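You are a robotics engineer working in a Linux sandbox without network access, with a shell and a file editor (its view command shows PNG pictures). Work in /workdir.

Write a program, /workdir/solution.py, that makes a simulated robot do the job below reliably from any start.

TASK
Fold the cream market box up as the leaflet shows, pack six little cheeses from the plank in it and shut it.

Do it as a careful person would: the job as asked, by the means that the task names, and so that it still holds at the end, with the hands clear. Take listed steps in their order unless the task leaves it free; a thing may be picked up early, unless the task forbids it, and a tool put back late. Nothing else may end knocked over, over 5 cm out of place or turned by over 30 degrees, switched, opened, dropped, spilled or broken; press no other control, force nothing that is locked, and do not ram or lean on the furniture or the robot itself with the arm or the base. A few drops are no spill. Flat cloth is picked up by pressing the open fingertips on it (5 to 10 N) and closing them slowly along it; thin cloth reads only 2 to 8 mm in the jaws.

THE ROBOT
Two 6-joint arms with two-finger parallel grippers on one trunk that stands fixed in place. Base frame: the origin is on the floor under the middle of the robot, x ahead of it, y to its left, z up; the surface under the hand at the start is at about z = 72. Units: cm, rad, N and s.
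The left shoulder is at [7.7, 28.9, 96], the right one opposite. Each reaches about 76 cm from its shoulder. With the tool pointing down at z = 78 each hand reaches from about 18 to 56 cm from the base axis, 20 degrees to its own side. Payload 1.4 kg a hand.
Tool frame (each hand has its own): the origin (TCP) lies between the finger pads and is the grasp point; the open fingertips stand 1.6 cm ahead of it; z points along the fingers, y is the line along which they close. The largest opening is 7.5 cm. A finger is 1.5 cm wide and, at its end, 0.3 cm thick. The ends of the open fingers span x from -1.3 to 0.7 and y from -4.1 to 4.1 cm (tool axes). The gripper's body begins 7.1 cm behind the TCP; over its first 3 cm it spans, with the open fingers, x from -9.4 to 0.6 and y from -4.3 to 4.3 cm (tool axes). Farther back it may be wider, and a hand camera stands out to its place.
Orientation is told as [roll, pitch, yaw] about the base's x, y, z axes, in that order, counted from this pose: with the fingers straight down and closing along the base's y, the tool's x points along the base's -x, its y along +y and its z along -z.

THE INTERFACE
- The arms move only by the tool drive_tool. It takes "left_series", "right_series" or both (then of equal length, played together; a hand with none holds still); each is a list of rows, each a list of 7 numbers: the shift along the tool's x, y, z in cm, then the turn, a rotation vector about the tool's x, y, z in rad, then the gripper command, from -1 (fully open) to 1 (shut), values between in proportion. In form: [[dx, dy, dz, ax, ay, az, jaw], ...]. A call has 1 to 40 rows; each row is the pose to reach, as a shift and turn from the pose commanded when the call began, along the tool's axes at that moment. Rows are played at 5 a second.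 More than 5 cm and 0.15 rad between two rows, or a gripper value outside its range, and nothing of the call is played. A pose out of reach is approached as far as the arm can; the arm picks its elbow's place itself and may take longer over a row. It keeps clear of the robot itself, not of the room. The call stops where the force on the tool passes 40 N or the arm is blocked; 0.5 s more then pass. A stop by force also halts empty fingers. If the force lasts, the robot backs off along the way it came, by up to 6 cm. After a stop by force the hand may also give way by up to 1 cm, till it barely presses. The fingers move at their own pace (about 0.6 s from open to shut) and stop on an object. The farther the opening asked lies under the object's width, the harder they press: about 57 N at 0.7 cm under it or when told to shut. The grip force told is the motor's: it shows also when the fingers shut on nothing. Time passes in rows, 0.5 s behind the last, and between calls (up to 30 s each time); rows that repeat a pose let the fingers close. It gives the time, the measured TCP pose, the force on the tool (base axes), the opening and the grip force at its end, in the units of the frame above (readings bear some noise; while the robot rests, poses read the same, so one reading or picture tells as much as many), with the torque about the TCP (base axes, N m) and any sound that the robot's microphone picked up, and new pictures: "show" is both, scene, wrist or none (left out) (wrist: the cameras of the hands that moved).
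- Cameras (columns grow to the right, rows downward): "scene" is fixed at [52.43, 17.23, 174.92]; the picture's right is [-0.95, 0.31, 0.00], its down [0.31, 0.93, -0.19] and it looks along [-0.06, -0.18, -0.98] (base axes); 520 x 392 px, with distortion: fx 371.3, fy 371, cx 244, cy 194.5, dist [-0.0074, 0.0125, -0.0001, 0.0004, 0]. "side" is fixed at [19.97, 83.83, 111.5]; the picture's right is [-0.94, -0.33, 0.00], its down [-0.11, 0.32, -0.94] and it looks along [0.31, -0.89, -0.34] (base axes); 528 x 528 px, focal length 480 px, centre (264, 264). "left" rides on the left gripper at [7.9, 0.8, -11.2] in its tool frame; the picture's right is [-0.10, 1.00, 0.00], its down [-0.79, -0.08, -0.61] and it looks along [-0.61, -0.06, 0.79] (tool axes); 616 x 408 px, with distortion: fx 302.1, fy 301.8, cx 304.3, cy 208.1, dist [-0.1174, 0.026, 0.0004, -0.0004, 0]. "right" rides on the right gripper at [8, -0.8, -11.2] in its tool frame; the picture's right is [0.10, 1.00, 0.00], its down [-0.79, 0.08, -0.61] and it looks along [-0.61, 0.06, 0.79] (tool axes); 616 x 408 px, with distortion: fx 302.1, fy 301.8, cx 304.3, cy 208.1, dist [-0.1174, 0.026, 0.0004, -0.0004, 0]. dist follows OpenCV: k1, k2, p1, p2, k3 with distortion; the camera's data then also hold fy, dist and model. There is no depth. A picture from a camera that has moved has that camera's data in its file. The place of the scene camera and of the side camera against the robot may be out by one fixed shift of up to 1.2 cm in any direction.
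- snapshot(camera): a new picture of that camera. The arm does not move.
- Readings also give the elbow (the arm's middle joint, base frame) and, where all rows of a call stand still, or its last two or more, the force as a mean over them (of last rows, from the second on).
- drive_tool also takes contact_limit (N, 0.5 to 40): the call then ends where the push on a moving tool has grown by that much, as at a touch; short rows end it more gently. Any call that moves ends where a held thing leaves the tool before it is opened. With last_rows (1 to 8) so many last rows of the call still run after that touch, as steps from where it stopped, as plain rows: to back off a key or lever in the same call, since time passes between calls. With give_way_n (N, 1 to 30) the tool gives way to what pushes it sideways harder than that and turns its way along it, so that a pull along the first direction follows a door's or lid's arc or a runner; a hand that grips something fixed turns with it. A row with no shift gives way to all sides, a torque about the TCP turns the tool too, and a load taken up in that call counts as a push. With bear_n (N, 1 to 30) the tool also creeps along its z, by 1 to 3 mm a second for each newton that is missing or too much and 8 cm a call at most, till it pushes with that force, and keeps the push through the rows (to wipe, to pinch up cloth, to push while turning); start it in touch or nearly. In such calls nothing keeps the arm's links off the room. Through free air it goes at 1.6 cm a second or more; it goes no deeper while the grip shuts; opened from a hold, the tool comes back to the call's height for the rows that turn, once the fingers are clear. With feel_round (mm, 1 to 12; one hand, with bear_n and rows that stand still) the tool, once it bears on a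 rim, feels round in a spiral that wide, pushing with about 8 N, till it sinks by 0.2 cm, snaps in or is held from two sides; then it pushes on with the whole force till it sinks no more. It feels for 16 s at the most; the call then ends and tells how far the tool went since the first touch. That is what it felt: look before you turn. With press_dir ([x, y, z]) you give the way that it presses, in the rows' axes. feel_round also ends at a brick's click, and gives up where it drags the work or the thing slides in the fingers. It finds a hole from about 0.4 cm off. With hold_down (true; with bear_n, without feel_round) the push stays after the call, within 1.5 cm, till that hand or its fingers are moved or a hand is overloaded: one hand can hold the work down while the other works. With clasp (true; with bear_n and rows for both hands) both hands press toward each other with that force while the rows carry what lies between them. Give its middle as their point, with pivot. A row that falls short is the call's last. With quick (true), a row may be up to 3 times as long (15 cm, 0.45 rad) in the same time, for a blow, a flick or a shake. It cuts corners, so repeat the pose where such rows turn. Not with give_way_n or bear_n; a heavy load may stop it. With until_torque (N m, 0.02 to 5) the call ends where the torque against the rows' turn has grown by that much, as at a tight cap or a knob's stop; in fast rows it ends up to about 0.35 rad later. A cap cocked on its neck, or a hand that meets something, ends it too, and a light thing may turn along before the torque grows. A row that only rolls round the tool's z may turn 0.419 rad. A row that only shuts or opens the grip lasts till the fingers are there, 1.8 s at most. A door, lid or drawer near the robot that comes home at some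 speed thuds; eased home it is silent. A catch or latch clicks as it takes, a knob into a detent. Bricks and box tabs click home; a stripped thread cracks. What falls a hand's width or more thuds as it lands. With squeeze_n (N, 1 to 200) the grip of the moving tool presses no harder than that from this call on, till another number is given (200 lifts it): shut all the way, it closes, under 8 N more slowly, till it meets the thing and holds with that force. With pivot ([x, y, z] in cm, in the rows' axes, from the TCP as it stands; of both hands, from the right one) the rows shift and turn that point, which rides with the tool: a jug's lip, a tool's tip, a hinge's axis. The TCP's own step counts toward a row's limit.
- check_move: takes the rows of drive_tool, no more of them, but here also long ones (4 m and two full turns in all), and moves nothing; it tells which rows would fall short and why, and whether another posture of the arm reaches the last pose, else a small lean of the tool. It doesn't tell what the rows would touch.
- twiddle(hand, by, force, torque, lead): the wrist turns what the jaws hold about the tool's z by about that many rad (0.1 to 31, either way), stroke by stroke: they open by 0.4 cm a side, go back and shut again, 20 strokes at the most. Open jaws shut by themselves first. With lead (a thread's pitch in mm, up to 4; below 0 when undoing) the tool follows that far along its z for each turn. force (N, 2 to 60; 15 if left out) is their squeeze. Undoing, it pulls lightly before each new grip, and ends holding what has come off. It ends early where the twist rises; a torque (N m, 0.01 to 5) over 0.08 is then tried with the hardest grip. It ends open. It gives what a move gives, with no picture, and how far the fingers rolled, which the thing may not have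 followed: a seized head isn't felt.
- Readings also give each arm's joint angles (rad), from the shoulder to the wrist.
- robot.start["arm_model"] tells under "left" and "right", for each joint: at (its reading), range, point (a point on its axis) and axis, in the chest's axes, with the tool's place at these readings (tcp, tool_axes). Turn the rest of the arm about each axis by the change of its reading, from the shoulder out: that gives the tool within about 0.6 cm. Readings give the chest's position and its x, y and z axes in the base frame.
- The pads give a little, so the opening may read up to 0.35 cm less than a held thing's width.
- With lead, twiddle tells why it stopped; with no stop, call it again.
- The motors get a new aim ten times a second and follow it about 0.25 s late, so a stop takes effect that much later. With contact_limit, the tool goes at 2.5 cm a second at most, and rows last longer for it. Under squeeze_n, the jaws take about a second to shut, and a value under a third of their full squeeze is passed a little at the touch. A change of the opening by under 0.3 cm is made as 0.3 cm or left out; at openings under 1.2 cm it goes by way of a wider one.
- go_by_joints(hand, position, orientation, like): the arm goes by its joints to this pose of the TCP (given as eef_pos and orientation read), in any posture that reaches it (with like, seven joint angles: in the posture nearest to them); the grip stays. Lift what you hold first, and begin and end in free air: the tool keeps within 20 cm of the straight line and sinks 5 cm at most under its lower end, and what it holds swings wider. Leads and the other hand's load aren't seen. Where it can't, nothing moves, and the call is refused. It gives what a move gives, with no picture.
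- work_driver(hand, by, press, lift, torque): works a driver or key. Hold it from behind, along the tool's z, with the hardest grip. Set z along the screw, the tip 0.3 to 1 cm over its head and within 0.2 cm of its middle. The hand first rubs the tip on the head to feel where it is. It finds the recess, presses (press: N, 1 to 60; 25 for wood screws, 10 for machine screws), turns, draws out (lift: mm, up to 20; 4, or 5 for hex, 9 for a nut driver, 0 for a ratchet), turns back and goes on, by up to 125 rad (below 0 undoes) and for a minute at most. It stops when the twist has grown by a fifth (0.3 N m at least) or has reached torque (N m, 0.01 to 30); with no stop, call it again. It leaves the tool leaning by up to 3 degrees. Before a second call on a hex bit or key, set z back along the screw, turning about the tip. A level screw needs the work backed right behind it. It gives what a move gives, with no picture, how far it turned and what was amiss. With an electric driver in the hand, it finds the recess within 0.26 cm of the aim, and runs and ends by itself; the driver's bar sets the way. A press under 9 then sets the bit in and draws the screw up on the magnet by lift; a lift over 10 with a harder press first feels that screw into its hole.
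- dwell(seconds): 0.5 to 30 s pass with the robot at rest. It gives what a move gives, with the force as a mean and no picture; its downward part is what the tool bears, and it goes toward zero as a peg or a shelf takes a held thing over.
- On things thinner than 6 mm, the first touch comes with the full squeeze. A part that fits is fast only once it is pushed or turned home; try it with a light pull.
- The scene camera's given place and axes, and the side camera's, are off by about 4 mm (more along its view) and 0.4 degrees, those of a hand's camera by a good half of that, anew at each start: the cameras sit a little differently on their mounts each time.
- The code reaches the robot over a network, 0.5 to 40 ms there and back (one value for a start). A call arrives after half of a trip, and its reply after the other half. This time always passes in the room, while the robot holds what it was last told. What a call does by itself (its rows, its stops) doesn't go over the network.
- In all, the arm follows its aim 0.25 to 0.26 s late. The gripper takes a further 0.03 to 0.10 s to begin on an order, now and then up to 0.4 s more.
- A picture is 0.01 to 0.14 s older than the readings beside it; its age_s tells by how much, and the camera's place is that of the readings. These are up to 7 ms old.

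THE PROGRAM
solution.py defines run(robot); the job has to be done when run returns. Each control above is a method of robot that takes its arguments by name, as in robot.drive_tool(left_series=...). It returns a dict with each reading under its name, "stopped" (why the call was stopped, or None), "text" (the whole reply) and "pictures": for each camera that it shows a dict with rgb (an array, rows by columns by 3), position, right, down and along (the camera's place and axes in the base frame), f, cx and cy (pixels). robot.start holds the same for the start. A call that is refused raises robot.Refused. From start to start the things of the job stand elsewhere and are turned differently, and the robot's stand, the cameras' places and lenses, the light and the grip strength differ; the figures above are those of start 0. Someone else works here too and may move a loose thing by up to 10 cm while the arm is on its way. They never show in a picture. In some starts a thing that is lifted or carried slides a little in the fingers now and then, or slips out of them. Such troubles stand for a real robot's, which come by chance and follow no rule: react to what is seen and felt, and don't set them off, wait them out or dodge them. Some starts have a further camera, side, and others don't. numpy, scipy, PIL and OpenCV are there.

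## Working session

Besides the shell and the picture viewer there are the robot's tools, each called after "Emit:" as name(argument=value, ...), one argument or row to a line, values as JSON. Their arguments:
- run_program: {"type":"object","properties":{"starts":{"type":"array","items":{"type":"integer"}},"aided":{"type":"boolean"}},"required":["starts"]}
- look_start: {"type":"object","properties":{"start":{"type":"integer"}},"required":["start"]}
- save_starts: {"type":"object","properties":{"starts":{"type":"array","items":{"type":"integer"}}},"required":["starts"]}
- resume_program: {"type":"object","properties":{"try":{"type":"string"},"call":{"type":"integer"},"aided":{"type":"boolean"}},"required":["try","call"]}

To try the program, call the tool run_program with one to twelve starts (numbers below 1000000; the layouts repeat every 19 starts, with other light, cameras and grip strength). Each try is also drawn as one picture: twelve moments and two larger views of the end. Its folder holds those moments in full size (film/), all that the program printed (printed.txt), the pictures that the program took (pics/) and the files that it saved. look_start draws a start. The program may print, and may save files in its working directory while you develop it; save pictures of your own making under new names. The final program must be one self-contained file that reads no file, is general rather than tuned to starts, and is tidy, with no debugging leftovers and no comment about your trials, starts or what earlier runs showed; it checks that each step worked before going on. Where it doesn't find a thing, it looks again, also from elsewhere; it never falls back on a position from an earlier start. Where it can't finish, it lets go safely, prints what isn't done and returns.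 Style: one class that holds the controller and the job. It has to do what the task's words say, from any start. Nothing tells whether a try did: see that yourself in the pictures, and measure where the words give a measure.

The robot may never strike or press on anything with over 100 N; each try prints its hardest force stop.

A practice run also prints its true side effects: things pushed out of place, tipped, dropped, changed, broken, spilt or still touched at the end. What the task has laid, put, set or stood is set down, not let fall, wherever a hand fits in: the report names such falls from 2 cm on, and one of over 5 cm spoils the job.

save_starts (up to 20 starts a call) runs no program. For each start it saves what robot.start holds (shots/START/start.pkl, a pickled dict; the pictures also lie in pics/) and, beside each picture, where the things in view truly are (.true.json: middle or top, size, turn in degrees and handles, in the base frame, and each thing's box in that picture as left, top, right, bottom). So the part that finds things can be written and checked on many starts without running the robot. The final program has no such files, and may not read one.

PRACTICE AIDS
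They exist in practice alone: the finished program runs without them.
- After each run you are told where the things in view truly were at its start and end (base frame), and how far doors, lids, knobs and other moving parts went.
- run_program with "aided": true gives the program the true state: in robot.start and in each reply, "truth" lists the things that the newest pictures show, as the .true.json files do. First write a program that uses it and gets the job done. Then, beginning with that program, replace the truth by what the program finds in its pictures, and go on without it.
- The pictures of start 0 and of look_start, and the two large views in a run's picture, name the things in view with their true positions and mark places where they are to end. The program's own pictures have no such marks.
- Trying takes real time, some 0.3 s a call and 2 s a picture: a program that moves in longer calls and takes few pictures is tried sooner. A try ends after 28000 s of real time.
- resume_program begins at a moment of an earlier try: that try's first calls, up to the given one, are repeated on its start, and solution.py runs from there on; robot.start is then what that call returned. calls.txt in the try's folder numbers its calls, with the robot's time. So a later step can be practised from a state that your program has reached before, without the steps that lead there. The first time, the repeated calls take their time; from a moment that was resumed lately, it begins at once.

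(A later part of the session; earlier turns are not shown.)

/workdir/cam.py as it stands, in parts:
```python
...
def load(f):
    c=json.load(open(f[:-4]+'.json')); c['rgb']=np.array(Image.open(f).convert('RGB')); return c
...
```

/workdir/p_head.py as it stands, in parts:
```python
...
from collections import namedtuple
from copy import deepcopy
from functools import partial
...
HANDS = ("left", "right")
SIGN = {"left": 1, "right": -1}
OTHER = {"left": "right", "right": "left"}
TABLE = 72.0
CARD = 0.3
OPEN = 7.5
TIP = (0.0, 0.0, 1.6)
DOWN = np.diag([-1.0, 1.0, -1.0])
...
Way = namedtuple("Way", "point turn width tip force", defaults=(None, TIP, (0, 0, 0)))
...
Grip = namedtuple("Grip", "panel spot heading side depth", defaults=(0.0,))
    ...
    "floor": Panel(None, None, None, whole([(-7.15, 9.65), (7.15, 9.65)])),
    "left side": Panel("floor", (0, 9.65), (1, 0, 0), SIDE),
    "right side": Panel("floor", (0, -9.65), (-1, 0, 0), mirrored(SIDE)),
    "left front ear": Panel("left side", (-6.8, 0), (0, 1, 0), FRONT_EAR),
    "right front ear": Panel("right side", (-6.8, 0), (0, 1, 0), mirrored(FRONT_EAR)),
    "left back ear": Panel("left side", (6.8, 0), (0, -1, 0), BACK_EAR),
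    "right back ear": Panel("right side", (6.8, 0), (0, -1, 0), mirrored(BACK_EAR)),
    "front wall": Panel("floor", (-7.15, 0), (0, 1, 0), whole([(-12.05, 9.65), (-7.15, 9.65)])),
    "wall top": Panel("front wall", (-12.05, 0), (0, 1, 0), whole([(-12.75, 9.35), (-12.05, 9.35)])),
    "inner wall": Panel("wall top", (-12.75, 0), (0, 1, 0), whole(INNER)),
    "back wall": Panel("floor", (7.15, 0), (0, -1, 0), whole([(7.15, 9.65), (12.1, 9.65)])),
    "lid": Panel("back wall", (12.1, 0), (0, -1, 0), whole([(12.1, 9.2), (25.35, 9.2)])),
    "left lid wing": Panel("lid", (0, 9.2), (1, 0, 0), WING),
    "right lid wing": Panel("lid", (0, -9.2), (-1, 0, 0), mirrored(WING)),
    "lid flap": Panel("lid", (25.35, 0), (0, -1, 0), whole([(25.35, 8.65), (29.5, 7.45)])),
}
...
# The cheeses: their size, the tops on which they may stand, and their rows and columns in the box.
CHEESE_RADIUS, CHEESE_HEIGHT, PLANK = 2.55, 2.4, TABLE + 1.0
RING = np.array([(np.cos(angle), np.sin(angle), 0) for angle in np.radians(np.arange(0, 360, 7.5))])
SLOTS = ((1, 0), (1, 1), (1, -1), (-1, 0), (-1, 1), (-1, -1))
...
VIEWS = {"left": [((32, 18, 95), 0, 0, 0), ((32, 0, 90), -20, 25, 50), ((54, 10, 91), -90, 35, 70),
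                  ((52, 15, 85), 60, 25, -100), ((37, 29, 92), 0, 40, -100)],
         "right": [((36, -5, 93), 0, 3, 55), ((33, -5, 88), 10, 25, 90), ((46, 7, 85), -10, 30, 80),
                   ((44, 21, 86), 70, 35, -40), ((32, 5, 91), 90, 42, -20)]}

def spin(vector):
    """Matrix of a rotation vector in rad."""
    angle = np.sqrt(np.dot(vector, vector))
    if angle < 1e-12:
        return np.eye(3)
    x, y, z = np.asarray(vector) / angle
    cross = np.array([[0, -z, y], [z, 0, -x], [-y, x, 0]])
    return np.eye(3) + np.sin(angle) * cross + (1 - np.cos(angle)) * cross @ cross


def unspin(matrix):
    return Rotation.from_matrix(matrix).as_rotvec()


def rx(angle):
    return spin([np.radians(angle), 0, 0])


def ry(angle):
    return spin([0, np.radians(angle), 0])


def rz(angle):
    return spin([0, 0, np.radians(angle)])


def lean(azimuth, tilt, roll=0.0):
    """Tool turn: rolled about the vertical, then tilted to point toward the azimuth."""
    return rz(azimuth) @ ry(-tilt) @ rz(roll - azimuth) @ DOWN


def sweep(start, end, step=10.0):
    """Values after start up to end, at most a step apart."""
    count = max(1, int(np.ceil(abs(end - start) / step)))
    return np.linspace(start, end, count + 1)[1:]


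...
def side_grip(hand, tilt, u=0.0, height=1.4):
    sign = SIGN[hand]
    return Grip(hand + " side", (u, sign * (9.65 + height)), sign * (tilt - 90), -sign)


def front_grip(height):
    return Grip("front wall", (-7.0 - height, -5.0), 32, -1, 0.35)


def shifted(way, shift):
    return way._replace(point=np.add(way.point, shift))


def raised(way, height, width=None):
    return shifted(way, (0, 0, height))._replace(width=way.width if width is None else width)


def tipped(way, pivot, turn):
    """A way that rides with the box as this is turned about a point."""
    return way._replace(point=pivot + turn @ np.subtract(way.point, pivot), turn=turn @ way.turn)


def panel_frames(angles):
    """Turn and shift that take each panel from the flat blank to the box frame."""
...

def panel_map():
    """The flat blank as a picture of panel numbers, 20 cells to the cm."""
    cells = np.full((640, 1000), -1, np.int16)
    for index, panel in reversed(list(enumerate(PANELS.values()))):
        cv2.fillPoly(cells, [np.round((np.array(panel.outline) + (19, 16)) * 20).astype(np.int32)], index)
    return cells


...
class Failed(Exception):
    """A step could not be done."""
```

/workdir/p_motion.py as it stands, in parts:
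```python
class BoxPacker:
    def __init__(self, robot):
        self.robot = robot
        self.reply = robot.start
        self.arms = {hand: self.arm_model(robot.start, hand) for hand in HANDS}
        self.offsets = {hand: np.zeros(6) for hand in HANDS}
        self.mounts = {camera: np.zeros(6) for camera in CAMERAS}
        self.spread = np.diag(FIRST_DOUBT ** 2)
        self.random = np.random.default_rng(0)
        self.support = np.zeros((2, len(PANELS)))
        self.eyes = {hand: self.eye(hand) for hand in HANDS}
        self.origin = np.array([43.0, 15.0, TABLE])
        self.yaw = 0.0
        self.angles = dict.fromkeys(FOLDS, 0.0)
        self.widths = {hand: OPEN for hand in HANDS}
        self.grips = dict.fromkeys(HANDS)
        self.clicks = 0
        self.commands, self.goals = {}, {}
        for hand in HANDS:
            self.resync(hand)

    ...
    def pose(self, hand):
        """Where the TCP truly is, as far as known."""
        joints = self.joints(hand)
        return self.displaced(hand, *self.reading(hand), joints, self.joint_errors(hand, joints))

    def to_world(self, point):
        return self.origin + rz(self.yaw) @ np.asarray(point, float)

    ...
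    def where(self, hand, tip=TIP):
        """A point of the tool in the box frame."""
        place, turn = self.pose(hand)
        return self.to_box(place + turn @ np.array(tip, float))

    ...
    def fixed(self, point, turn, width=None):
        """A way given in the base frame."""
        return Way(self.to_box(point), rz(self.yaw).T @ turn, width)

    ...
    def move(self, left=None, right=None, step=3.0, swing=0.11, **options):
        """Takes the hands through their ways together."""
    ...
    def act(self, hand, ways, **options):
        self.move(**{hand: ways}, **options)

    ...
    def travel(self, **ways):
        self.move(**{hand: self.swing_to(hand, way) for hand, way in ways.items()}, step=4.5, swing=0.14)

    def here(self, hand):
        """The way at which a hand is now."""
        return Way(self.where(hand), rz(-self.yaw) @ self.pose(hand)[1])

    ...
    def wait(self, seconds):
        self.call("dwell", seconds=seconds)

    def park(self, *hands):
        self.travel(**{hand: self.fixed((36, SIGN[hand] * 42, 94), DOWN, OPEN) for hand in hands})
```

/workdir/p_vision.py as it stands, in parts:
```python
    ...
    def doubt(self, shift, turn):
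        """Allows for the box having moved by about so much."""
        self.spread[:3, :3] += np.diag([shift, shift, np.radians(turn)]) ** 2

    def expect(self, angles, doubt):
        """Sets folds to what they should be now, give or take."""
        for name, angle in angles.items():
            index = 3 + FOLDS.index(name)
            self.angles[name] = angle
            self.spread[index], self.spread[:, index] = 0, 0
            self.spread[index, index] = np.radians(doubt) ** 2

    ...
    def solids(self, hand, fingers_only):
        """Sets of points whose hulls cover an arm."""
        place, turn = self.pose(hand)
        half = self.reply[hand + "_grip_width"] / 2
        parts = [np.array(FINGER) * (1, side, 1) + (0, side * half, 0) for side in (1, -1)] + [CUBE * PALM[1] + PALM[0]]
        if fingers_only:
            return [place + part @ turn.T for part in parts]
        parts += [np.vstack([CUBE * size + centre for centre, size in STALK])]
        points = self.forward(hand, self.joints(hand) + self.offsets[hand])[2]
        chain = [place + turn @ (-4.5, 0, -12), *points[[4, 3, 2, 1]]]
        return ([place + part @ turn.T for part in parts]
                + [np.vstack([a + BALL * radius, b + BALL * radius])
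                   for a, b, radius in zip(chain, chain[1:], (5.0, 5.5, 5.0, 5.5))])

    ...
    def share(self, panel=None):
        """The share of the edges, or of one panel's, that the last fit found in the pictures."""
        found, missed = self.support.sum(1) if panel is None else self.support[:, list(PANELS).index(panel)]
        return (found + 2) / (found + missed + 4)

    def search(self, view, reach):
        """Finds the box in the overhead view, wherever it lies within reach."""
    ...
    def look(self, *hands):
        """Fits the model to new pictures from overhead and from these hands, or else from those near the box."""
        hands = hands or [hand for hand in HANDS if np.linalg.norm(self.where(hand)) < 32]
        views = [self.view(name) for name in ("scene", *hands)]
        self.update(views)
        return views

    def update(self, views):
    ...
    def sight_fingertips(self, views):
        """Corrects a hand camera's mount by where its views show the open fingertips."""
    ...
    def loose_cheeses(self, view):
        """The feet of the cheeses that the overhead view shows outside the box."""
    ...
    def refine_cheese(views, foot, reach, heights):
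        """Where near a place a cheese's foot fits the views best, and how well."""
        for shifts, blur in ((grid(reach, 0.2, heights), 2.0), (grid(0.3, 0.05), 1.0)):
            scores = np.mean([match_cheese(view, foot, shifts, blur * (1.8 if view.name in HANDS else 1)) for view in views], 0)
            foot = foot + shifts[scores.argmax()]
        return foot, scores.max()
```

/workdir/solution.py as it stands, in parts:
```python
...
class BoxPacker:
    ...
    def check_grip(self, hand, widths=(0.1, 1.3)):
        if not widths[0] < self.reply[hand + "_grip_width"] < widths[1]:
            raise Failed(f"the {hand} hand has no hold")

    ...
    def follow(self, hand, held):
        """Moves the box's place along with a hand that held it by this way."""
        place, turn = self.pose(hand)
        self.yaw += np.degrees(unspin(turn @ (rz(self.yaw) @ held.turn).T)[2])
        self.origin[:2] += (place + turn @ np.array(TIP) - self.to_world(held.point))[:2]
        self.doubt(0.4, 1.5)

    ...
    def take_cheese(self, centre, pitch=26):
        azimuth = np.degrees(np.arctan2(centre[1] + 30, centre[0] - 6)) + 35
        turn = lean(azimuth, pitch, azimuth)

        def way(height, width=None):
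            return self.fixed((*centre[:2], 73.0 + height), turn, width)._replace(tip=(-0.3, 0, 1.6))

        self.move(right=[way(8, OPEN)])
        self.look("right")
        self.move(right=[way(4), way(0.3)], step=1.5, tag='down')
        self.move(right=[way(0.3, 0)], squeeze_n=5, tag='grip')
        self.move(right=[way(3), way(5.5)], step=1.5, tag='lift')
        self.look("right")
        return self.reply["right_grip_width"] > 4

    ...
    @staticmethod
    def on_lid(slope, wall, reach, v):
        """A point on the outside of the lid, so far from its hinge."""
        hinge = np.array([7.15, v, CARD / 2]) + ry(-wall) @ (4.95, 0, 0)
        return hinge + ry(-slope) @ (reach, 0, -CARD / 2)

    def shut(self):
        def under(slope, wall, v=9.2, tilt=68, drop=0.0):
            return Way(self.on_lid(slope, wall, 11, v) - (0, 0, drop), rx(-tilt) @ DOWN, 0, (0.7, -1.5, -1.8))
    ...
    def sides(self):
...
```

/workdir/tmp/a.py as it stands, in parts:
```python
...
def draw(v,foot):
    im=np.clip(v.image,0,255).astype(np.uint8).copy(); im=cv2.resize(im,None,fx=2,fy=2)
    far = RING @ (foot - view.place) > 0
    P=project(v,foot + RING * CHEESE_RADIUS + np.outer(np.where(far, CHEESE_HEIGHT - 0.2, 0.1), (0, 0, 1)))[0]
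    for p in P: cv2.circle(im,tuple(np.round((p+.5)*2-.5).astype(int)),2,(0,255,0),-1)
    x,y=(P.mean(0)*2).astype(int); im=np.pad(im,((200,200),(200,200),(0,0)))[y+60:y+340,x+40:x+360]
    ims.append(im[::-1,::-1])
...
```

View /workdir/tmp/t.png

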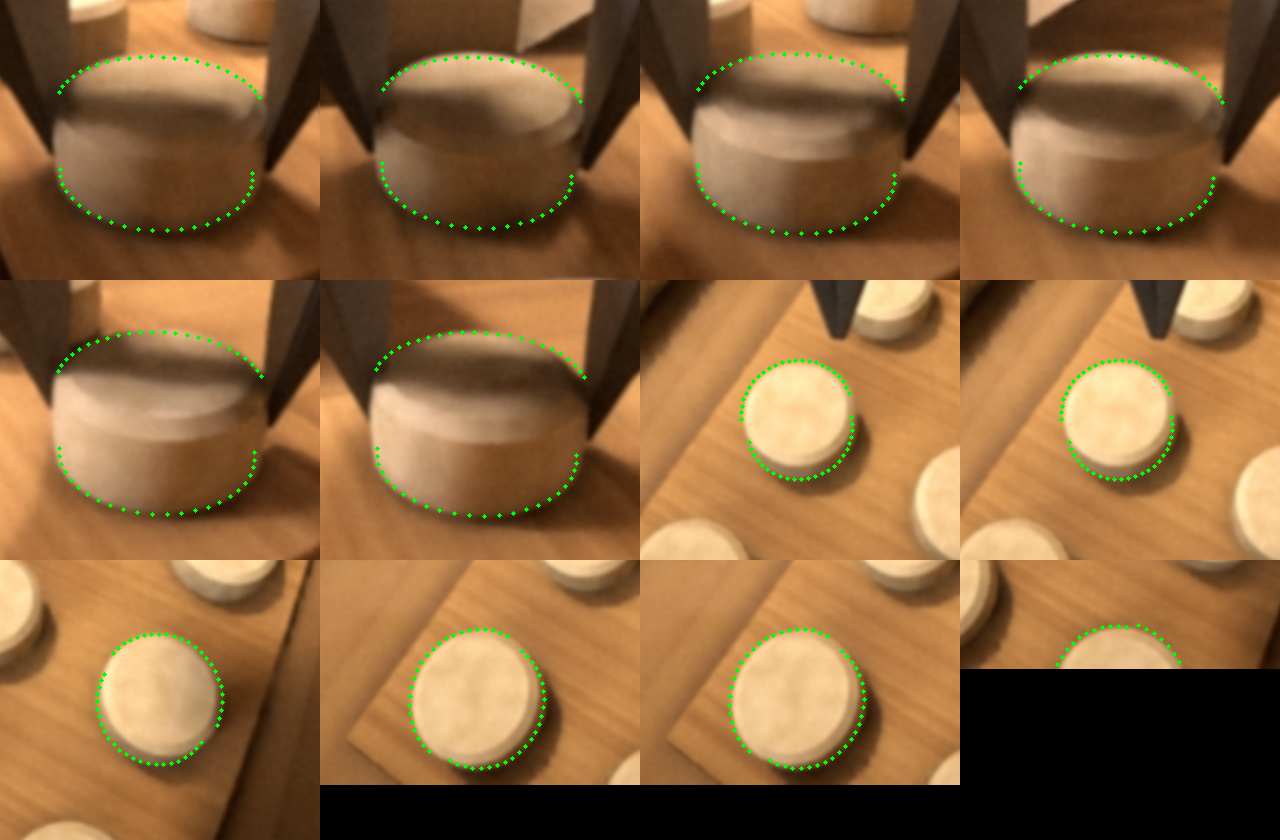

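```bash
cd /workdir && sed -i 's/CHEESE_RADIUS, CHEESE_HEIGHT, PLANK = 2.55, 2.4, TABLE + 1.0/CHEESE_RADIUS, CHEESE_HEIGHT, PLANK = 2.45, 2.4, TABLE + 1.0/; s/np.where(far, CHEESE_HEIGHT - 0.2, 0.1)/np.where(far, CHEESE_HEIGHT - 0.3, 0.15)/' p_head.py && sed -i 's/(0,-1))/(.5,0,-.5,-1))/' tmp/a.py && python3 tmp/a.py | cut -c1-40; python3 - <<'E'
import json
S=set()
for n in range(19):
    for x in json.load(open(f'/workdir/shots/{n}/pics/000_scene.true.json'))['things']:
        S.add((x['name'],tuple(x.get('size',())),tuple(x.get('foot_top_z',()))))
for s in sorted(S): print(s) if not s[0].startswith('cream market box ') else 0
E
cat > p_job.py <<'E'
    # ----------------------------------------------------------------- grips

    def on_panel(self, grip, angles=None, width=None, back=0.0):
        """The way for a grip, or so far back from it, with some folds at other angles than now."""
        turn, shift = panel_frames({**self.angles, **(angles or {})})[grip.panel]
        along, camera = rz(grip.heading)[:, 0], grip.side * rz(grip.heading)[:, 1]
        point = turn @ (np.array([*grip.spot, grip.depth]) - back * along) + shift
        return Way(point, turn @ np.column_stack([camera, np.cross(along, camera), along]), width)

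    def folded(self, hand, angle, rise=0.0):
        """The way at which a hand has the panel that it holds at this angle."""
        grip = self.grips[hand]
        return raised(self.on_panel(grip, {grip.panel: angle}), rise)

    def approach(self, **hovers):
        """Goes to ways near the box and looks, till the box is where it was thought to be."""
        for _ in range(3):
            self.move(**{hand: [hover()] for hand, hover in hovers.items()})
            self.look()
            if self.share() < 0.6:
                raise Failed("the box is not seen")
            if all(np.linalg.norm(self.where(hand, hover().tip) - hover().point) < 2.5 for hand, hover in hovers.items()):
                return
        raise Failed("the box keeps moving")

    def pinch(self, hand, grip, way, squeeze=50):
        self.act(hand, [way._replace(width=0)] * 6, squeeze_n=squeeze)
        self.grips[hand] = grip
        self.check_grip(hand)

    def check_grip(self, hand):
        if not 0.1 < self.reply[hand + "_grip_width"] < 1.3:
            raise Failed(f"the {hand} hand has no hold")

    def take(self, hand, grip, squeeze=50):
        """Comes down on a standing panel along its faces and pinches it."""
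        self.approach(**{hand: partial(self.on_panel, grip, width=4.5, back=8)})
        self.act(hand, [self.on_panel(grip, back=5), self.on_panel(grip)], step=1.5)
        self.pinch(hand, grip, self.on_panel(grip), squeeze)

    def hold(self, hand, grip, squeeze=50):
        """Has a hand hold a wall upright."""
        if self.grips[hand] != grip:
            self.release(hand)
            self.take(hand, grip, squeeze)
            self.act(hand, [self.folded(hand, 89)])
            self.expect({grip.panel: 88}, 2)

    def release(self, hand, width=3.2, back=8.0):
        """Opens a hand that holds a panel and draws it back along its fingers."""
        grip, way = self.grips[hand], self.here(hand)._replace(width=width)
        if grip:
            self.grips[hand] = None
            self.act(hand, [way] * 3 + [shifted(way, -back * way.turn[:, 2])], step=1.5)
            self.expect({grip.panel: self.angles[grip.panel] - 3}, 4)

    def carry(self, hand, x, y, yaw, way=None):
        """Slides the box over the table by the wall that a hand holds."""
        way, held, now = way or self.folded(hand, 89), self.here(hand), (self.origin, self.yaw)
        self.origin, self.yaw = np.array([x, y, TABLE]), yaw
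        try:
            self.act(hand, [way], step=1)
        finally:
            self.origin, self.yaw = now
            self.follow(hand, held)
        self.check_grip(hand)

    def follow(self, hand, held):
        """Moves the box's place along with a hand that held it by this way."""
        place, turn = self.pose(hand)
        self.yaw += np.degrees(unspin(turn @ (rz(self.yaw) @ held.turn).T)[2])
        self.origin[:2] += (place + turn @ np.array(TIP) - self.to_world(held.point))[:2]
        self.doubt(0.4, 1.5)

    def require(self, name, low, high):
        if not low <= self.angles[name] <= high:
            raise Failed(f"the {name} stands at {self.angles[name]:.0f} degrees")

    # ----------------------------------------------------------------- sides

    def lift_blank(self):
        """The right hand pins the right side, and the left hand tips the blank up on that side's crease."""
        if self.angles["right side"] > 14:
            return
        hinge, thumb = np.array([0, -9.65, 0]), (-0.6, 3.75, 1.6)
        along, skew = np.clip(self.yaw / 8, -3, 3.5), np.interp(self.yaw, (-35, -15, 15, 35), (12, 0, 0, -12))
        grip = side_grip("left", 30 + skew, along)
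        away = self.to_world(hinge)[:2] - (6, -30)
        bearing = np.degrees(np.arctan2(away[1], away[0])) - self.yaw
        pin = lean((bearing + 90) / 2, np.interp(np.hypot(*away), (45, 62), (15, 40)), 90)
        start = rz(-12) @ rx(-15)

        def pinning(z, force=(0, 0, 0)):
            return Way((0, -10.6, z), pin, 0, force=force)

        def edge(v, z, force=(0, 0, 0)):
            return Way((along, v, z), rz(skew) @ start @ DOWN, OPEN, thumb, force)

        def arc(angle, turn, push, radius=24.2):
            out = rx(angle)[:, 1]
            return Way(hinge + radius * out + (along, 0, 0), rz(skew) @ turn @ DOWN, tip=thumb, force=-push * out)

        def lifted(angle, fold=27):
            return tipped(self.on_panel(grip, {"left side": fold}), hinge, rx(angle))

        self.approach(left=partial(edge, 15.8, 8), right=partial(pinning, 8))
        self.move([edge(15.5, 1.5)], [pinning(1.2), pinning(0.5, (0, 0, -3)), pinning(0.5, (0, 3, -13))], step=1.5)
        self.move([edge(15.5, -0.9), edge(13.2, -0.7), edge(14.5, 0, (0, -7.5, -3))], step=0.7)
        self.move([arc(7, start, 7.5), arc(11, start @ ry(-30), 6.5), arc(13, rz(10) @ rx(-35) @ ry(-30), 5.5),
                   arc(13, rx(-55) @ ry(-25), 3), arc(10, rx(-55) @ ry(-25), 0, 21.0)], step=1.2)
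        self.move([lifted(9, 26)._replace(width=width) for width in (6, 4.5, 3, 1.5)], squeeze_n=40)
        self.pinch("left", grip, lifted(9, 26), 40)
        self.move([lifted(angle) for angle in sweep(9, 50, 7)], step=1.5)
        self.wait(6)
        self.move([lifted(angle) for angle in sweep(50, 25, 8)], step=1.5)
        self.move(right=[pinning(0.5, (0, 0, -3)), Way((0, -9, 8), pin), Way((-2, -20, 13), pin)], step=1.5)
        self.move([lifted(15, 30), lifted(5, 35)] + [self.folded("left", angle, -0.6) for angle in sweep(40, 70)], step=1.5)
        self.expect({"left side": 68, "right side": 24}, 4)
        self.doubt(0.7, 2)
        self.check_grip("left")
        self.look()
        self.require("right side", 14, 90)

    def scoop_side(self, hand):
        """Slips a finger under a side that stands off the table and pinches it."""
        sign, name, grip = SIGN[hand], hand + " side", side_grip(hand, 30)

        def way(u, v, z):
            return Way((u, sign * v, z), self.on_panel(grip, {name: 38}).turn, 4.5, (0, sign * 2.25, 1.6))

        self.approach(**{hand: partial(way, -1, 17.5, 7)})
        self.require(name, 12, 55)
        self.act(hand, [way(-1, 17.5, 3), way(-0.5, 16.5, 0.6), way(0, 11.8, 0.4), self.on_panel(grip, {name: 60}, 3)],
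                 step=1.2)
        self.pinch(hand, grip, self.on_panel(grip, {name: 60}), 40)
        self.expect({name: 59}, 3)

    def raise_side(self, hand, pose):
        """Lays a side far over the floor for a while, so that it stays up."""
        name = hand + " side"
        if not self.grips[hand] and self.angles[name] < 50:
            self.scoop_side(hand)
        elif not self.grips[hand]:
            self.take(hand, side_grip(hand, 30), 40)
        if self.grips[OTHER[hand]]:
            self.release(OTHER[hand])
            self.park(OTHER[hand])
        self.carry(hand, *pose, self.folded(hand, self.angles[name], 0.2))
        self.act(hand, [self.folded(hand, angle, -0.7) for angle in sweep(self.angles[name], 142)], step=1)
        self.wait(12)
        self.act(hand, [self.folded(hand, angle, -0.3) for angle in sweep(142, 88)], step=1)
        self.follow(hand, self.folded(hand, 88))
        self.expect({name: 88}, 3)
        self.check_grip(hand)

    def fold_ear(self, hand, end, first, pose):
        """One hand folds an ear far in for a while, as the other one holds the opposite side."""
        sign, other = SIGN[hand], OTHER[hand]
        name, side = hand + (" back ear" if end > 0 else " front ear"), hand + " side"
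        grip, first = Grip(name, (end * 10.0, sign * 12.0), -sign * 90, -sign * end), max(first, self.angles[name])

        def way(angle, wall=72, width=None, back=0.0):
            return self.on_panel(grip, {name: angle, side: wall}, width, back)

        def start(height):
            return raised(way(first, 72, 4.5)._replace(point=self.on_panel(grip).point), height)

        if self.grips[hand]:
            self.carry(hand, 39, 12, 4)
        if not self.grips[other]:
            self.hold(other, side_grip(other, -10 if other == "left" else 30))
        self.release(hand)
        self.carry(other, *pose)
        self.approach(**{hand: partial(start, 6)})
        self.require(side, 55, 100)
        self.act(hand, [start(3), start(0)], step=1.5)
        self.pinch(hand, grip, way(first, 68), 30)
        self.act(hand, [way(angle) for angle in sweep(first, 140, 6)], step=1)
        self.check_grip(hand)
        self.wait(10)
        self.act(hand, [way(angle) for angle in sweep(140, 95, 6)], step=1)
        self.check_grip(hand)
        self.grips[hand] = None
        self.act(hand, [way(95, 74, 3.0)] * 3 + [way(95, 74, 3.0, 6)], step=1.5)
        self.expect({name: 82, side: 73}, 4)
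        self.look()
        self.require(name, 65, 110)

    # ----------------------------------------------------------------- walls

    def pitch(self, hinge, top, drift):
        """Stands the box up on a crease for a while, so that the table folds what lies beyond it."""
        held = {hand: self.folded(hand, 89) for hand in HANDS if self.grips[hand]}

        def swing(angles):
            self.move(**{hand: [shifted(tipped(way, (hinge, 0, 0), ry(angle)), (-angle * drift, 0, 0)) for angle in angles]
                         for hand, way in held.items()}, step=2)

        swing(sweep(0, top, 4))
        self.wait(10)
        swing(sweep(top, 0, 4))
        self.doubt(0.5, 2)
        for hand in held:
            self.check_grip(hand)

    def raise_front(self):
        if self.angles["front wall"] > 20:
            return
        self.hold("left", side_grip("left", -10))
        self.carry("left", 37, 12, 0)
        self.hold("right", side_grip("right", -10))
        self.pitch(-7.15, -63, 0.19)
        self.expect({"front wall": 30}, 4)
        self.release("right")
        self.move(right=[Way((-2, -20, 14), rx(18) @ rz(45) @ DOWN)])
        self.look()
        self.require("front wall", 20, 90)

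    def roll_front(self):
        """A fingertip pushes the front wall up and its inner wall over, and the fingers pinch the two together."""
        def way(u, z, width, tilt=0.0, outer=0.3, force=(0, 0, 0)):
            return Way((u, -3, z), rx(18) @ ry(-tilt) @ rz(90) @ DOWN, width, (0, -width / 2 - outer, 1.6), force)

        def behind(u, z, force=0.0):
            return way(u + OPEN, z, OPEN, 0, 0, (force, 0, 0))

        def edge(angle, gap=0.0, lift=0.0):
            sin, cos = np.sin(np.radians(angle)), np.cos(np.radians(angle))
            return way(-7.3 - 10.9 * cos - gap, 10.4 * sin - 1.9 + lift, 0, np.interp(angle, (30, 70), (10, 20)),
                       force=(np.interp(angle, (30, 90), (0, 2.5)), 0, 0))

        def over(angle):
            sin, cos = np.sin(np.radians(angle)), np.cos(np.radians(angle))
            u = -7.15 + 4.7 * sin - 0.2 * cos + np.interp(angle, (0, 20), (0, 0.5))
            push = np.interp(angle, (0, 20), (2.5, 4.5))
            return way(u, 5.05 + 4.2 * cos + 0.2 * sin, np.interp(angle, (0, 60), (0, 6.0)),
                       np.interp(angle, (0, 70), (20, 0)), 0.3, (push * cos, 0, -push * sin))

        def inward(angle):
            sin, cos = np.sin(np.radians(angle)), np.cos(np.radians(angle))
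            u = -6.45 + 3.6 * sin - 0.15 * cos
            return way(u, 5.0 + 3.6 * cos + 0.15 * sin, u + 7.4 + np.interp(angle, (100, 130), (1.4, 0)), 0, 0,
                       (0, 0, -np.interp(angle, (100, 125, 150), (6, 8, 4))))

        self.hold("left", side_grip("left", -10))
        self.carry("left", 47.5, 12, 0)
        self.clicks = 0
        if self.angles["wall top"] + self.angles["inner wall"] < 60:
            self.approach(right=lambda: edge(self.angles["front wall"], 1.2, 9))
            start, held = self.angles["front wall"], self.here("left")
            self.move(right=[edge(start, 1.2, 4), edge(start, 1.2, -0.5)], step=1.5)
            self.move(right=[edge(angle) for angle in sweep(start, 90, 5)], step=1.2)
            self.move(right=[over(angle) for angle in sweep(0, 70, 8)], step=0.8)
            self.follow("left", held)
            self.move(right=[inward(100)], step=0.8)
        else:
            self.approach(right=partial(behind, -11.8, 10))
            held = self.here("left")
            self.move(right=[behind(-11.8, 3), behind(-9.5, 3.6), behind(-7.3, 4.3, 2), inward(112)], step=0.8)
        self.follow("left", held)
        self.move(right=[inward(angle) for angle in sweep(106, 145, 6)], step=0.8)
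        self.lock_tabs()

    def lock_tabs(self):
        """Pinches the double wall and strokes down it, ever harder, till its tabs click into the floor."""
        def way(z, width, down=0.0, u=-6.8):
            return Way((u, -3, z), rx(18) @ rz(90) @ DOWN, width, TIP, (0, 0, -down))

        def press(z, down=0.0):
            return Way((-6.8, -3, z), rx(18) @ rz(45) @ DOWN, 0, TIP, (0, 0, -down))

        self.move(right=[way(0.7, 3.8, 2.5, -5.4)] * 3, step=0.8)
        self.move(right=[way(0.7, 0, 1)] * 8, squeeze_n=200)
        self.check_grip("right")
        for squeeze, push in ((13, 26), (17, 31), (9, 22)):
            if self.clicks < 2:
                self.move(right=[way(1.5, 1.6)] * 3 + [way(3.8, 1.6)], step=1)
                self.move(right=[way(3.8, 0)] * 7, squeeze_n=squeeze)
                self.move(right=[way(2.3, 0, push)] * 6 + [way(2.3, 0)])
        self.move(right=[way(2.5, 2.5)] * 3 + [way(7, 2.5)], step=1.5)
        if self.clicks < 2:
            self.move(right=[press(7), press(5.3), press(5.3, 25), press(5.3), press(8)], step=1)
        self.move(right=[Way((-8, -25, 16), rz(20) @ DOWN)])
        self.expect({"left front ear": 90, "right front ear": 90, "left side": 89, "right side": 88}, 2)
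        if self.clicks:
            self.expect({"front wall": 89.5, "wall top": 80, "inner wall": 99}, 1)
        else:
            self.expect({"front wall": 51, "wall top": 53, "inner wall": 63}, 4)
        self.look()
        self.require("front wall", 85, 95)

    def raise_back(self):
        if self.angles["back wall"] > 18:
            return
        self.hold("left", side_grip("left", 48, 2.0, 1.8), 200)
        self.carry("left", 47.5, 12, 0)
        self.pitch(7.15, 76, 0.25)
        self.expect({"back wall": 29, "lid": 2}, 4)
        self.look()
        self.require("back wall", 18, 90)

    # ------------------------------------------------------------------- lid

    def bring(self, pose):
        """The right hand slides the box to a pose by its front wall."""
        self.hold("right", front_grip(2.2))
        if self.grips["left"]:
            self.release("left")
            self.park("left")
        self.carry("right", *pose, self.folded("right", 89, -0.4))

    def fold_lid_part(self, grip, first, final, pose, onward):
        """The left hand folds a wing or the flap far over for a while, and slides the box onward by it."""
        name = grip.panel

        def way(angle, wall, width=None, back=0.0):
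            return self.on_panel(grip, {name: angle, "back wall": wall, "lid": 0}, width, back)

        def start(back, height=0.0):
            turned = way(max(first, self.angles[name]), self.angles["back wall"] + self.angles["lid"], 5.5)
            return raised(turned._replace(point=self.on_panel(grip, back=back).point), height)

        if not self.near(pose):
            self.bring(pose)
            self.release("right")
            self.park("right")
        self.approach(left=partial(start, 4.5, 6))
        first = max(first, self.angles[name])
        self.move([start(4.5), start(0)], step=1.5)
        self.pinch("left", grip, start(0))
        self.move([way(*angles) for angles in np.linspace((first, self.angles["back wall"]), (50, 0), 5)], step=1)
        self.move([raised(way(angle, 0), -0.5) for angle in sweep(50, final)], step=1)
        self.check_grip("left")
        self.wait(12)
        self.move([raised(way(angle, 0), -0.2) for angle in sweep(final, 92)], step=1)
        self.expect({name: 0.58 * final, "back wall": 26, "lid": 2}, 5)
        for stage in onward:
            self.carry("left", *stage, way(92, 0))
        self.move([way(92, wall) for wall in sweep(0, 24, 6)], step=1)
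        self.grips["left"] = None
        self.move([way(92, 24, 5.5)] * 3 + [way(92, 24, 5.5, 5)], step=1.5)
        self.doubt(0.8, 3)
        self.look()
        self.require(name, 0.5 * final, 110)

    def near(self, pose):
        return np.linalg.norm(self.origin[:2] - pose[:2]) < 4 and abs(self.yaw - pose[2]) < 10

    # --------------------------------------------------------------- cheeses

    def pack(self):
        self.park("left")
        for _ in range(14):
            self.move(right=[self.fixed((34, -32, 90), DOWN, OPEN)])
            loose = self.loose_cheeses(self.look()[0])
            if not loose or len(self.slots) == 0:
                break
            if self.take_cheese(min(loose, key=lambda foot: np.linalg.norm(foot - self.origin)), loose):
                self.put_cheese(*self.slots[0])
        if self.slots:
            raise Failed(f"{len(self.slots)} cheeses are not in the box")

    def take_cheese(self, foot, loose):
        bearing = np.degrees(np.arctan2(foot[1] + 30, foot[0] - 6))

        def room(azimuth):
            tips = foot + np.outer((-4.1, 4.1), rz(azimuth)[:, 1])
            return min([4.0] + [np.linalg.norm(tips - other, axis=1).min() for other in loose if other is not foot])

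        azimuth = max(bearing + np.array([35, 20, 50, 5, 65, -15]), key=room)

        def way(height, width=None):
            return self.fixed(foot + (0, 0, height), lean(azimuth, 26, azimuth), width)._replace(tip=(-0.3, 0, 1.6))

        self.move(right=[way(7, OPEN)])
        foot, score = self.refine_cheese([self.view("scene"), self.view("right")], foot, 1.6, (0, TABLE - PLANK))
        if score < 0.25:
            return False
        self.move(right=[way(3.5), way(0.3)], step=1.5)
        self.move(right=[way(0.3, 0)], squeeze_n=5)
        if not 4.4 < self.reply["right_grip_width"] < 5.5:
            self.move(right=[way(0.3, OPEN)] * 3 + [way(7)], step=1.5)
            return False
        self.move(right=[way(3), way(5.5)], step=1.5)
        return True

    def put_cheese(self, row, column):
        turn = ry(10 if row < 0 else 0) @ lean(90, 26, 90)

        def way(u, v, z, width=None):
            return Way((u, v * column, z), turn, width, (-0.3, 0, 1.6))

        wall, final, low = (-3.0, -2.5, 1.3) if row < 0 else (3.7, 3.3, 0.9)
        self.move(right=[way(wall, 6.2, 6.8)])
        self.look("right")
        self.move(right=[way(wall, 6.2, 6), way(wall, 6.2, low + 1.6)], step=1.2)
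        self.move(right=[way(final, 5.7, low)], step=0.6)
        if self.reply["right_grip_width"] > 4.4:
            self.slots.remove((row, column))
        self.move(right=[way(final, 5.7, low, 5.7)] * 3 + [way(wall, 5.7, 4.5), way(wall, 5.7, 9)], step=1)

    # -------------------------------------------------------------- shutting

    def shut(self):
        """The left hand lifts and lowers the lid, as the right one backs the box and tucks the flap in."""
        def under(slope, wall, v=9.2, tilt=68, drop=0.0):
            return Way(on_lid(slope, wall, 11, v) - (0, 0, drop), rx(-tilt) @ DOWN, 0, (0.7, -1.5, -1.8))

        def push(slope, wall, reach, v=0.0, tilt=45, down=0.0, drag=0.0):
            return Way(on_lid(slope, wall, reach, v), rx(-tilt) @ DOWN, 0, (0.4, 0, 1.6), (-drag, 0, -down))

        def stop(u, z, pitch=30, v=0.0, force=0.0):
            return Way((u, v, z), rx(35) @ ry(-pitch) @ rz(90) @ DOWN, 0, (0, -0.3, 1.6), (force, 0, 0))

        def tuck(fold, force, gap=0.0):
            u, _, z = on_lid(154, 90, 13.25, 0) + ry(-154 - fold) @ (4.15, 0, 0)
            return stop(u - gap, z - 1.0, 22, force=force)

        self.hold("right", front_grip(3.2))
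        self.carry("right", 40, 10, 30)
        self.approach(left=partial(under, 27, 26, 16, drop=-4))
        self.move([under(27, 26, 15, drop=1.2), under(27, 26, drop=1.2)], step=1.5)
        self.move([under(40, 38), under(55, 50), under(72, 64, 8.5, 75)], step=1.2)
        self.expect({"back wall": 64, "lid": 8}, 5)
        self.release("right", 3, 5)
        self.look()
        self.move(right=[stop(-9, 8), stop(-9, 3), stop(-7.3, 3)], step=1.5)
        self.move([push(85, 72, 10.5, 2, 72), push(100, 82, 10, 0, 65, 0, 1.5), push(115, 88, 9, 0, 55, 0.5, 2)], step=1)
        self.expect({"back wall": 85, "lid": 30}, 6)
        self.doubt(1, 4)
        self.look()
        self.move([push(130, 90, 8, 0, 50, 1.5, 2), push(148, 90, 7, 0, 45, 1.5, 1)], step=1)
        self.move(right=[stop(-8.3, 3.5), stop(-8.8, 7)], step=1)
        self.expect({"back wall": 89, "lid": 58}, 4)
        self.doubt(0.7, 3)
        self.look()
        self.move([push(155, 90, 7.5, 0, 48, 1.5, 1)], step=0.6)
        self.move(right=[tuck(75, 0, 0.7), tuck(75, 0.3), tuck(88, 1), tuck(100, 1.5), tuck(107, 1.8)], step=0.6)
        self.move([push(163, 90, 7.5, 0, 48, 5, 1)], step=0.6)
        self.move([push(170, 90, 7.5, 0, 48, 8, 1)], step=0.6)
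        self.move(right=[stop(-8.5, 6.3), stop(-9, 9, v=-12)], step=1)
        self.move([push(180, 90, 8, 0, 45, 7, 1)], step=0.6)
        self.wait(12)
        self.move([push(180, 90, 8), push(165, 90, 8), push(140, 90, 10)], step=0.6)
        self.expect({"back wall": 88, "lid": 92, "lid flap": 88}, 4)
        self.doubt(0.5, 2)
        self.survey()
        self.require("lid", 84, 100)

    # ------------------------------------------------------------------- job

    def calibrate(self):
        """Finds the blank, and learns the arms' errors by looking at it from many sides."""
        self.park(*HANDS)
        view = self.view("scene")
        self.search(view, 18)
        self.update([view])
        if self.share() < 0.7:
            raise Failed("the blank is not seen")
        for hand in HANDS:
            views = []
            for point, *turn in VIEWS[hand]:
                self.travel(**{hand: self.fixed(point, lean(*turn))})
                views.append(self.look(hand)[1])
            self.sight_fingertips(views)
            self.park(hand)

    def survey(self):
        """Looks at the box with both hands clear of it."""
        self.travel(**{hand: self.fixed(point, lean(*turn), OPEN) for hand, (point, *turn) in LOOKOUTS.items()})
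        self.look(*HANDS)

    def let_go(self):
        """Opens both hands and takes them up and away."""
        for hand in HANDS:
            way, self.grips[hand] = self.here(hand), None
            way = way._replace(width=min(OPEN, self.reply[hand + "_grip_width"] + 2.5))
            back = shifted(way, -6 * way.turn[:, 2])
            for ways in ([way] * 3 + [back], [raised(back, max(0, 17 - back.point[2]))]):
                with suppress(Failed):
                    if way.point[2] < 17:
                        self.act(hand, ways, step=1.5)

    def steps(self):
        wings = [Grip("right lid wing", (19.5, -11.6), 65, 1), Grip("left lid wing", (19.5, 11.6), -62, -1)]
        flap = Grip("lid flap", (27.7, -5.0), -142, -1)
        return {
            "find the blank": self.calibrate,
            "lift the blank": self.lift_blank,
            "raise the left side": partial(self.raise_side, "left", (42, 19, 3)),
            "raise the right side": partial(self.raise_side, "right", (38, 12, 23)),
            "fold the left back ear": partial(self.fold_ear, "left", 1, 0, (41, 14, 18)),
            "fold the left front ear": partial(self.fold_ear, "left", -1, 25, (46, 14, 22)),
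            "fold the right front ear": partial(self.fold_ear, "right", -1, 15, (44, 14, -8)),
            "fold the right back ear": partial(self.fold_ear, "right", 1, 0, (39, 13, -8)),
            "raise the front wall": self.raise_front,
            "roll the front wall in": self.roll_front,
            "raise the back wall": self.raise_back,
            "fold the right wing": partial(self.fold_lid_part, wings[0], 25, 154, (37, 24.5, -20), [(37, 17, 0)]),
            "fold the left wing": partial(self.fold_lid_part, wings[1], 25, 154, (37, 17, 0), [(42, 11, 73)]),
            "fold the flap": partial(self.fold_lid_part, flap, 12, 125, (42, 11, 73), [(37, 11, 40), (34.5, 9, 5)]),
            "pack the cheeses": self.pack,
            "shut the lid": self.shut}

    def attempt(self, title, step):
        """Does a step, and after a failure lets go, looks at what there is and does it again."""
        for again in range(4):
            try:
                if again:
                    self.survey()
                step()
                return True
            except Failed as failure:
                print(f"Failed to {title}: {failure}.")
                self.let_go()
                self.doubt(1.5, 5)
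        return False

    def run(self):
        steps = self.steps()
        for index, (title, step) in enumerate(steps.items()):
            if not self.attempt(title, step):
                print("Not done:", ", ".join(list(steps)[index:]))
                return
        print("The box is folded, packed and shut.")


E
python3 - <<'E'
s=open('/workdir/p_head.py').read()
s=s.replace('from copy import','from contextlib import suppress\nfrom copy import')
s=s.replace('''def panel_map():''','''def on_lid(slope, wall, reach, v):
    """A point on the outside of the lid, so far from its hinge."""
    hinge = np.array([7.15, v, CARD / 2]) + ry(-wall) @ (4.95, 0, 0)
    return hinge + ry(-slope) @ (reach, 0, -CARD / 2)


def panel_map():''')
s=s.replace('''

def spin(vector):''','''
LOOKOUTS = {"left": ((34, 37, 91), 0, 10, -60), "right": ((32, -14, 91), 0, 10, 65)}


def spin(vector):''')
open('/workdir/p_head.py','w').write(s)
s=open('/workdir/p_motion.py').read()
s=s.replace("        self.clicks = 0\n","        self.clicks = 0\n        self.slots = list(SLOTS)\n")
open('/workdir/p_motion.py','w').write(s)
E
```

```text
[ 0.09  0.1  -0.29 -0.    0.    0.  ]
155 [ 0.1  -0.35 -0.25] 0.37 [0.07 0.03 
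163 [ 0.05  0.   -0.25] 0.35 [-0.05 -0.0
171 [-0.1  -0.6  -0.25] 0.39 [0.35 0.02 
179 [-0.3  -0.65  0.  ] 0.40 [0.41 0.08 
187 [-0.15 -0.7  -0.5 ] 0.35 [0.6  0.02 
195 [-0.4  -0.8  -0.25] 0.38 [ 0.55 -0.0
[-0.01 -0.03  0.5   0.   -0.   -0.  ]
143 [ 0.15 -0.1  -1.  ] 0.63 [-3.34  2.4
143 [ 0.15 -0.1  -1.  ] 0.63 [-3.34  2.4
143 [-0.15 -0.5   0.  ] 0.67 [ 0.45 -5.5
143 [-0.2 -0.1 -1. ] 0.66 [ 4.5   5.87 1
143 [-0.2 -0.1 -1. ] 0.66 [ 4.5   5.87 1
143 [-0.05 -0.35 -1.  ] 0.23 [ 7.73 -2.1
('cream market box', (19.3, 14.3, 0.3), (72.0, 72.3))
('little cheese', (5.1, 5.1, 2.4), (73.0, 75.4))
('plank', (17.0, 25.0, 1.0), (72.0, 73.0))
```

```bash
cd /workdir && ls runs/063_start5/pics | head -12; head -8 runs/063_start5/calls.txt | cut -c1-150; du -sh runs runs/063_start5/*; df -h . | tail -1; cat runs/063_start5/pics/$(ls runs/063_start5/pics | grep json | sed -n 8p) | head -c 600
```

```text
000_left.json
000_left.png
000_right.json
000_right.png
000_scene.json
000_scene.png
000_side.json
000_side.png
002_scene.json
002_scene.png
004_left.json
004_left.png
1 3.0 s drive_tool
2 3.0 s snapshot
3 5.4 s drive_tool
4 5.4 s snapshot
5 9.4 s drive_tool
6 9.4 s snapshot
7 13.1 s drive_tool
8 13.1 s snapshot
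783M	runs
/dev/vda        252G  2.3G   79G   3% /
{"position": [50.68, 11.9, 105.96], "right": [-0.9026, 0.3406, -0.263], "down": [0.3332, 0.9399, 0.0738], "along": [0.2723, -0.021, -0.9619], "f": 302.1, "cx": 304.3, "cy": 208.1, "fy": 301.8, "dist": [-0.1174, 0.026, 0.0004, -0.0004, 0], "model": "radial", "age_s": 0.031}
```

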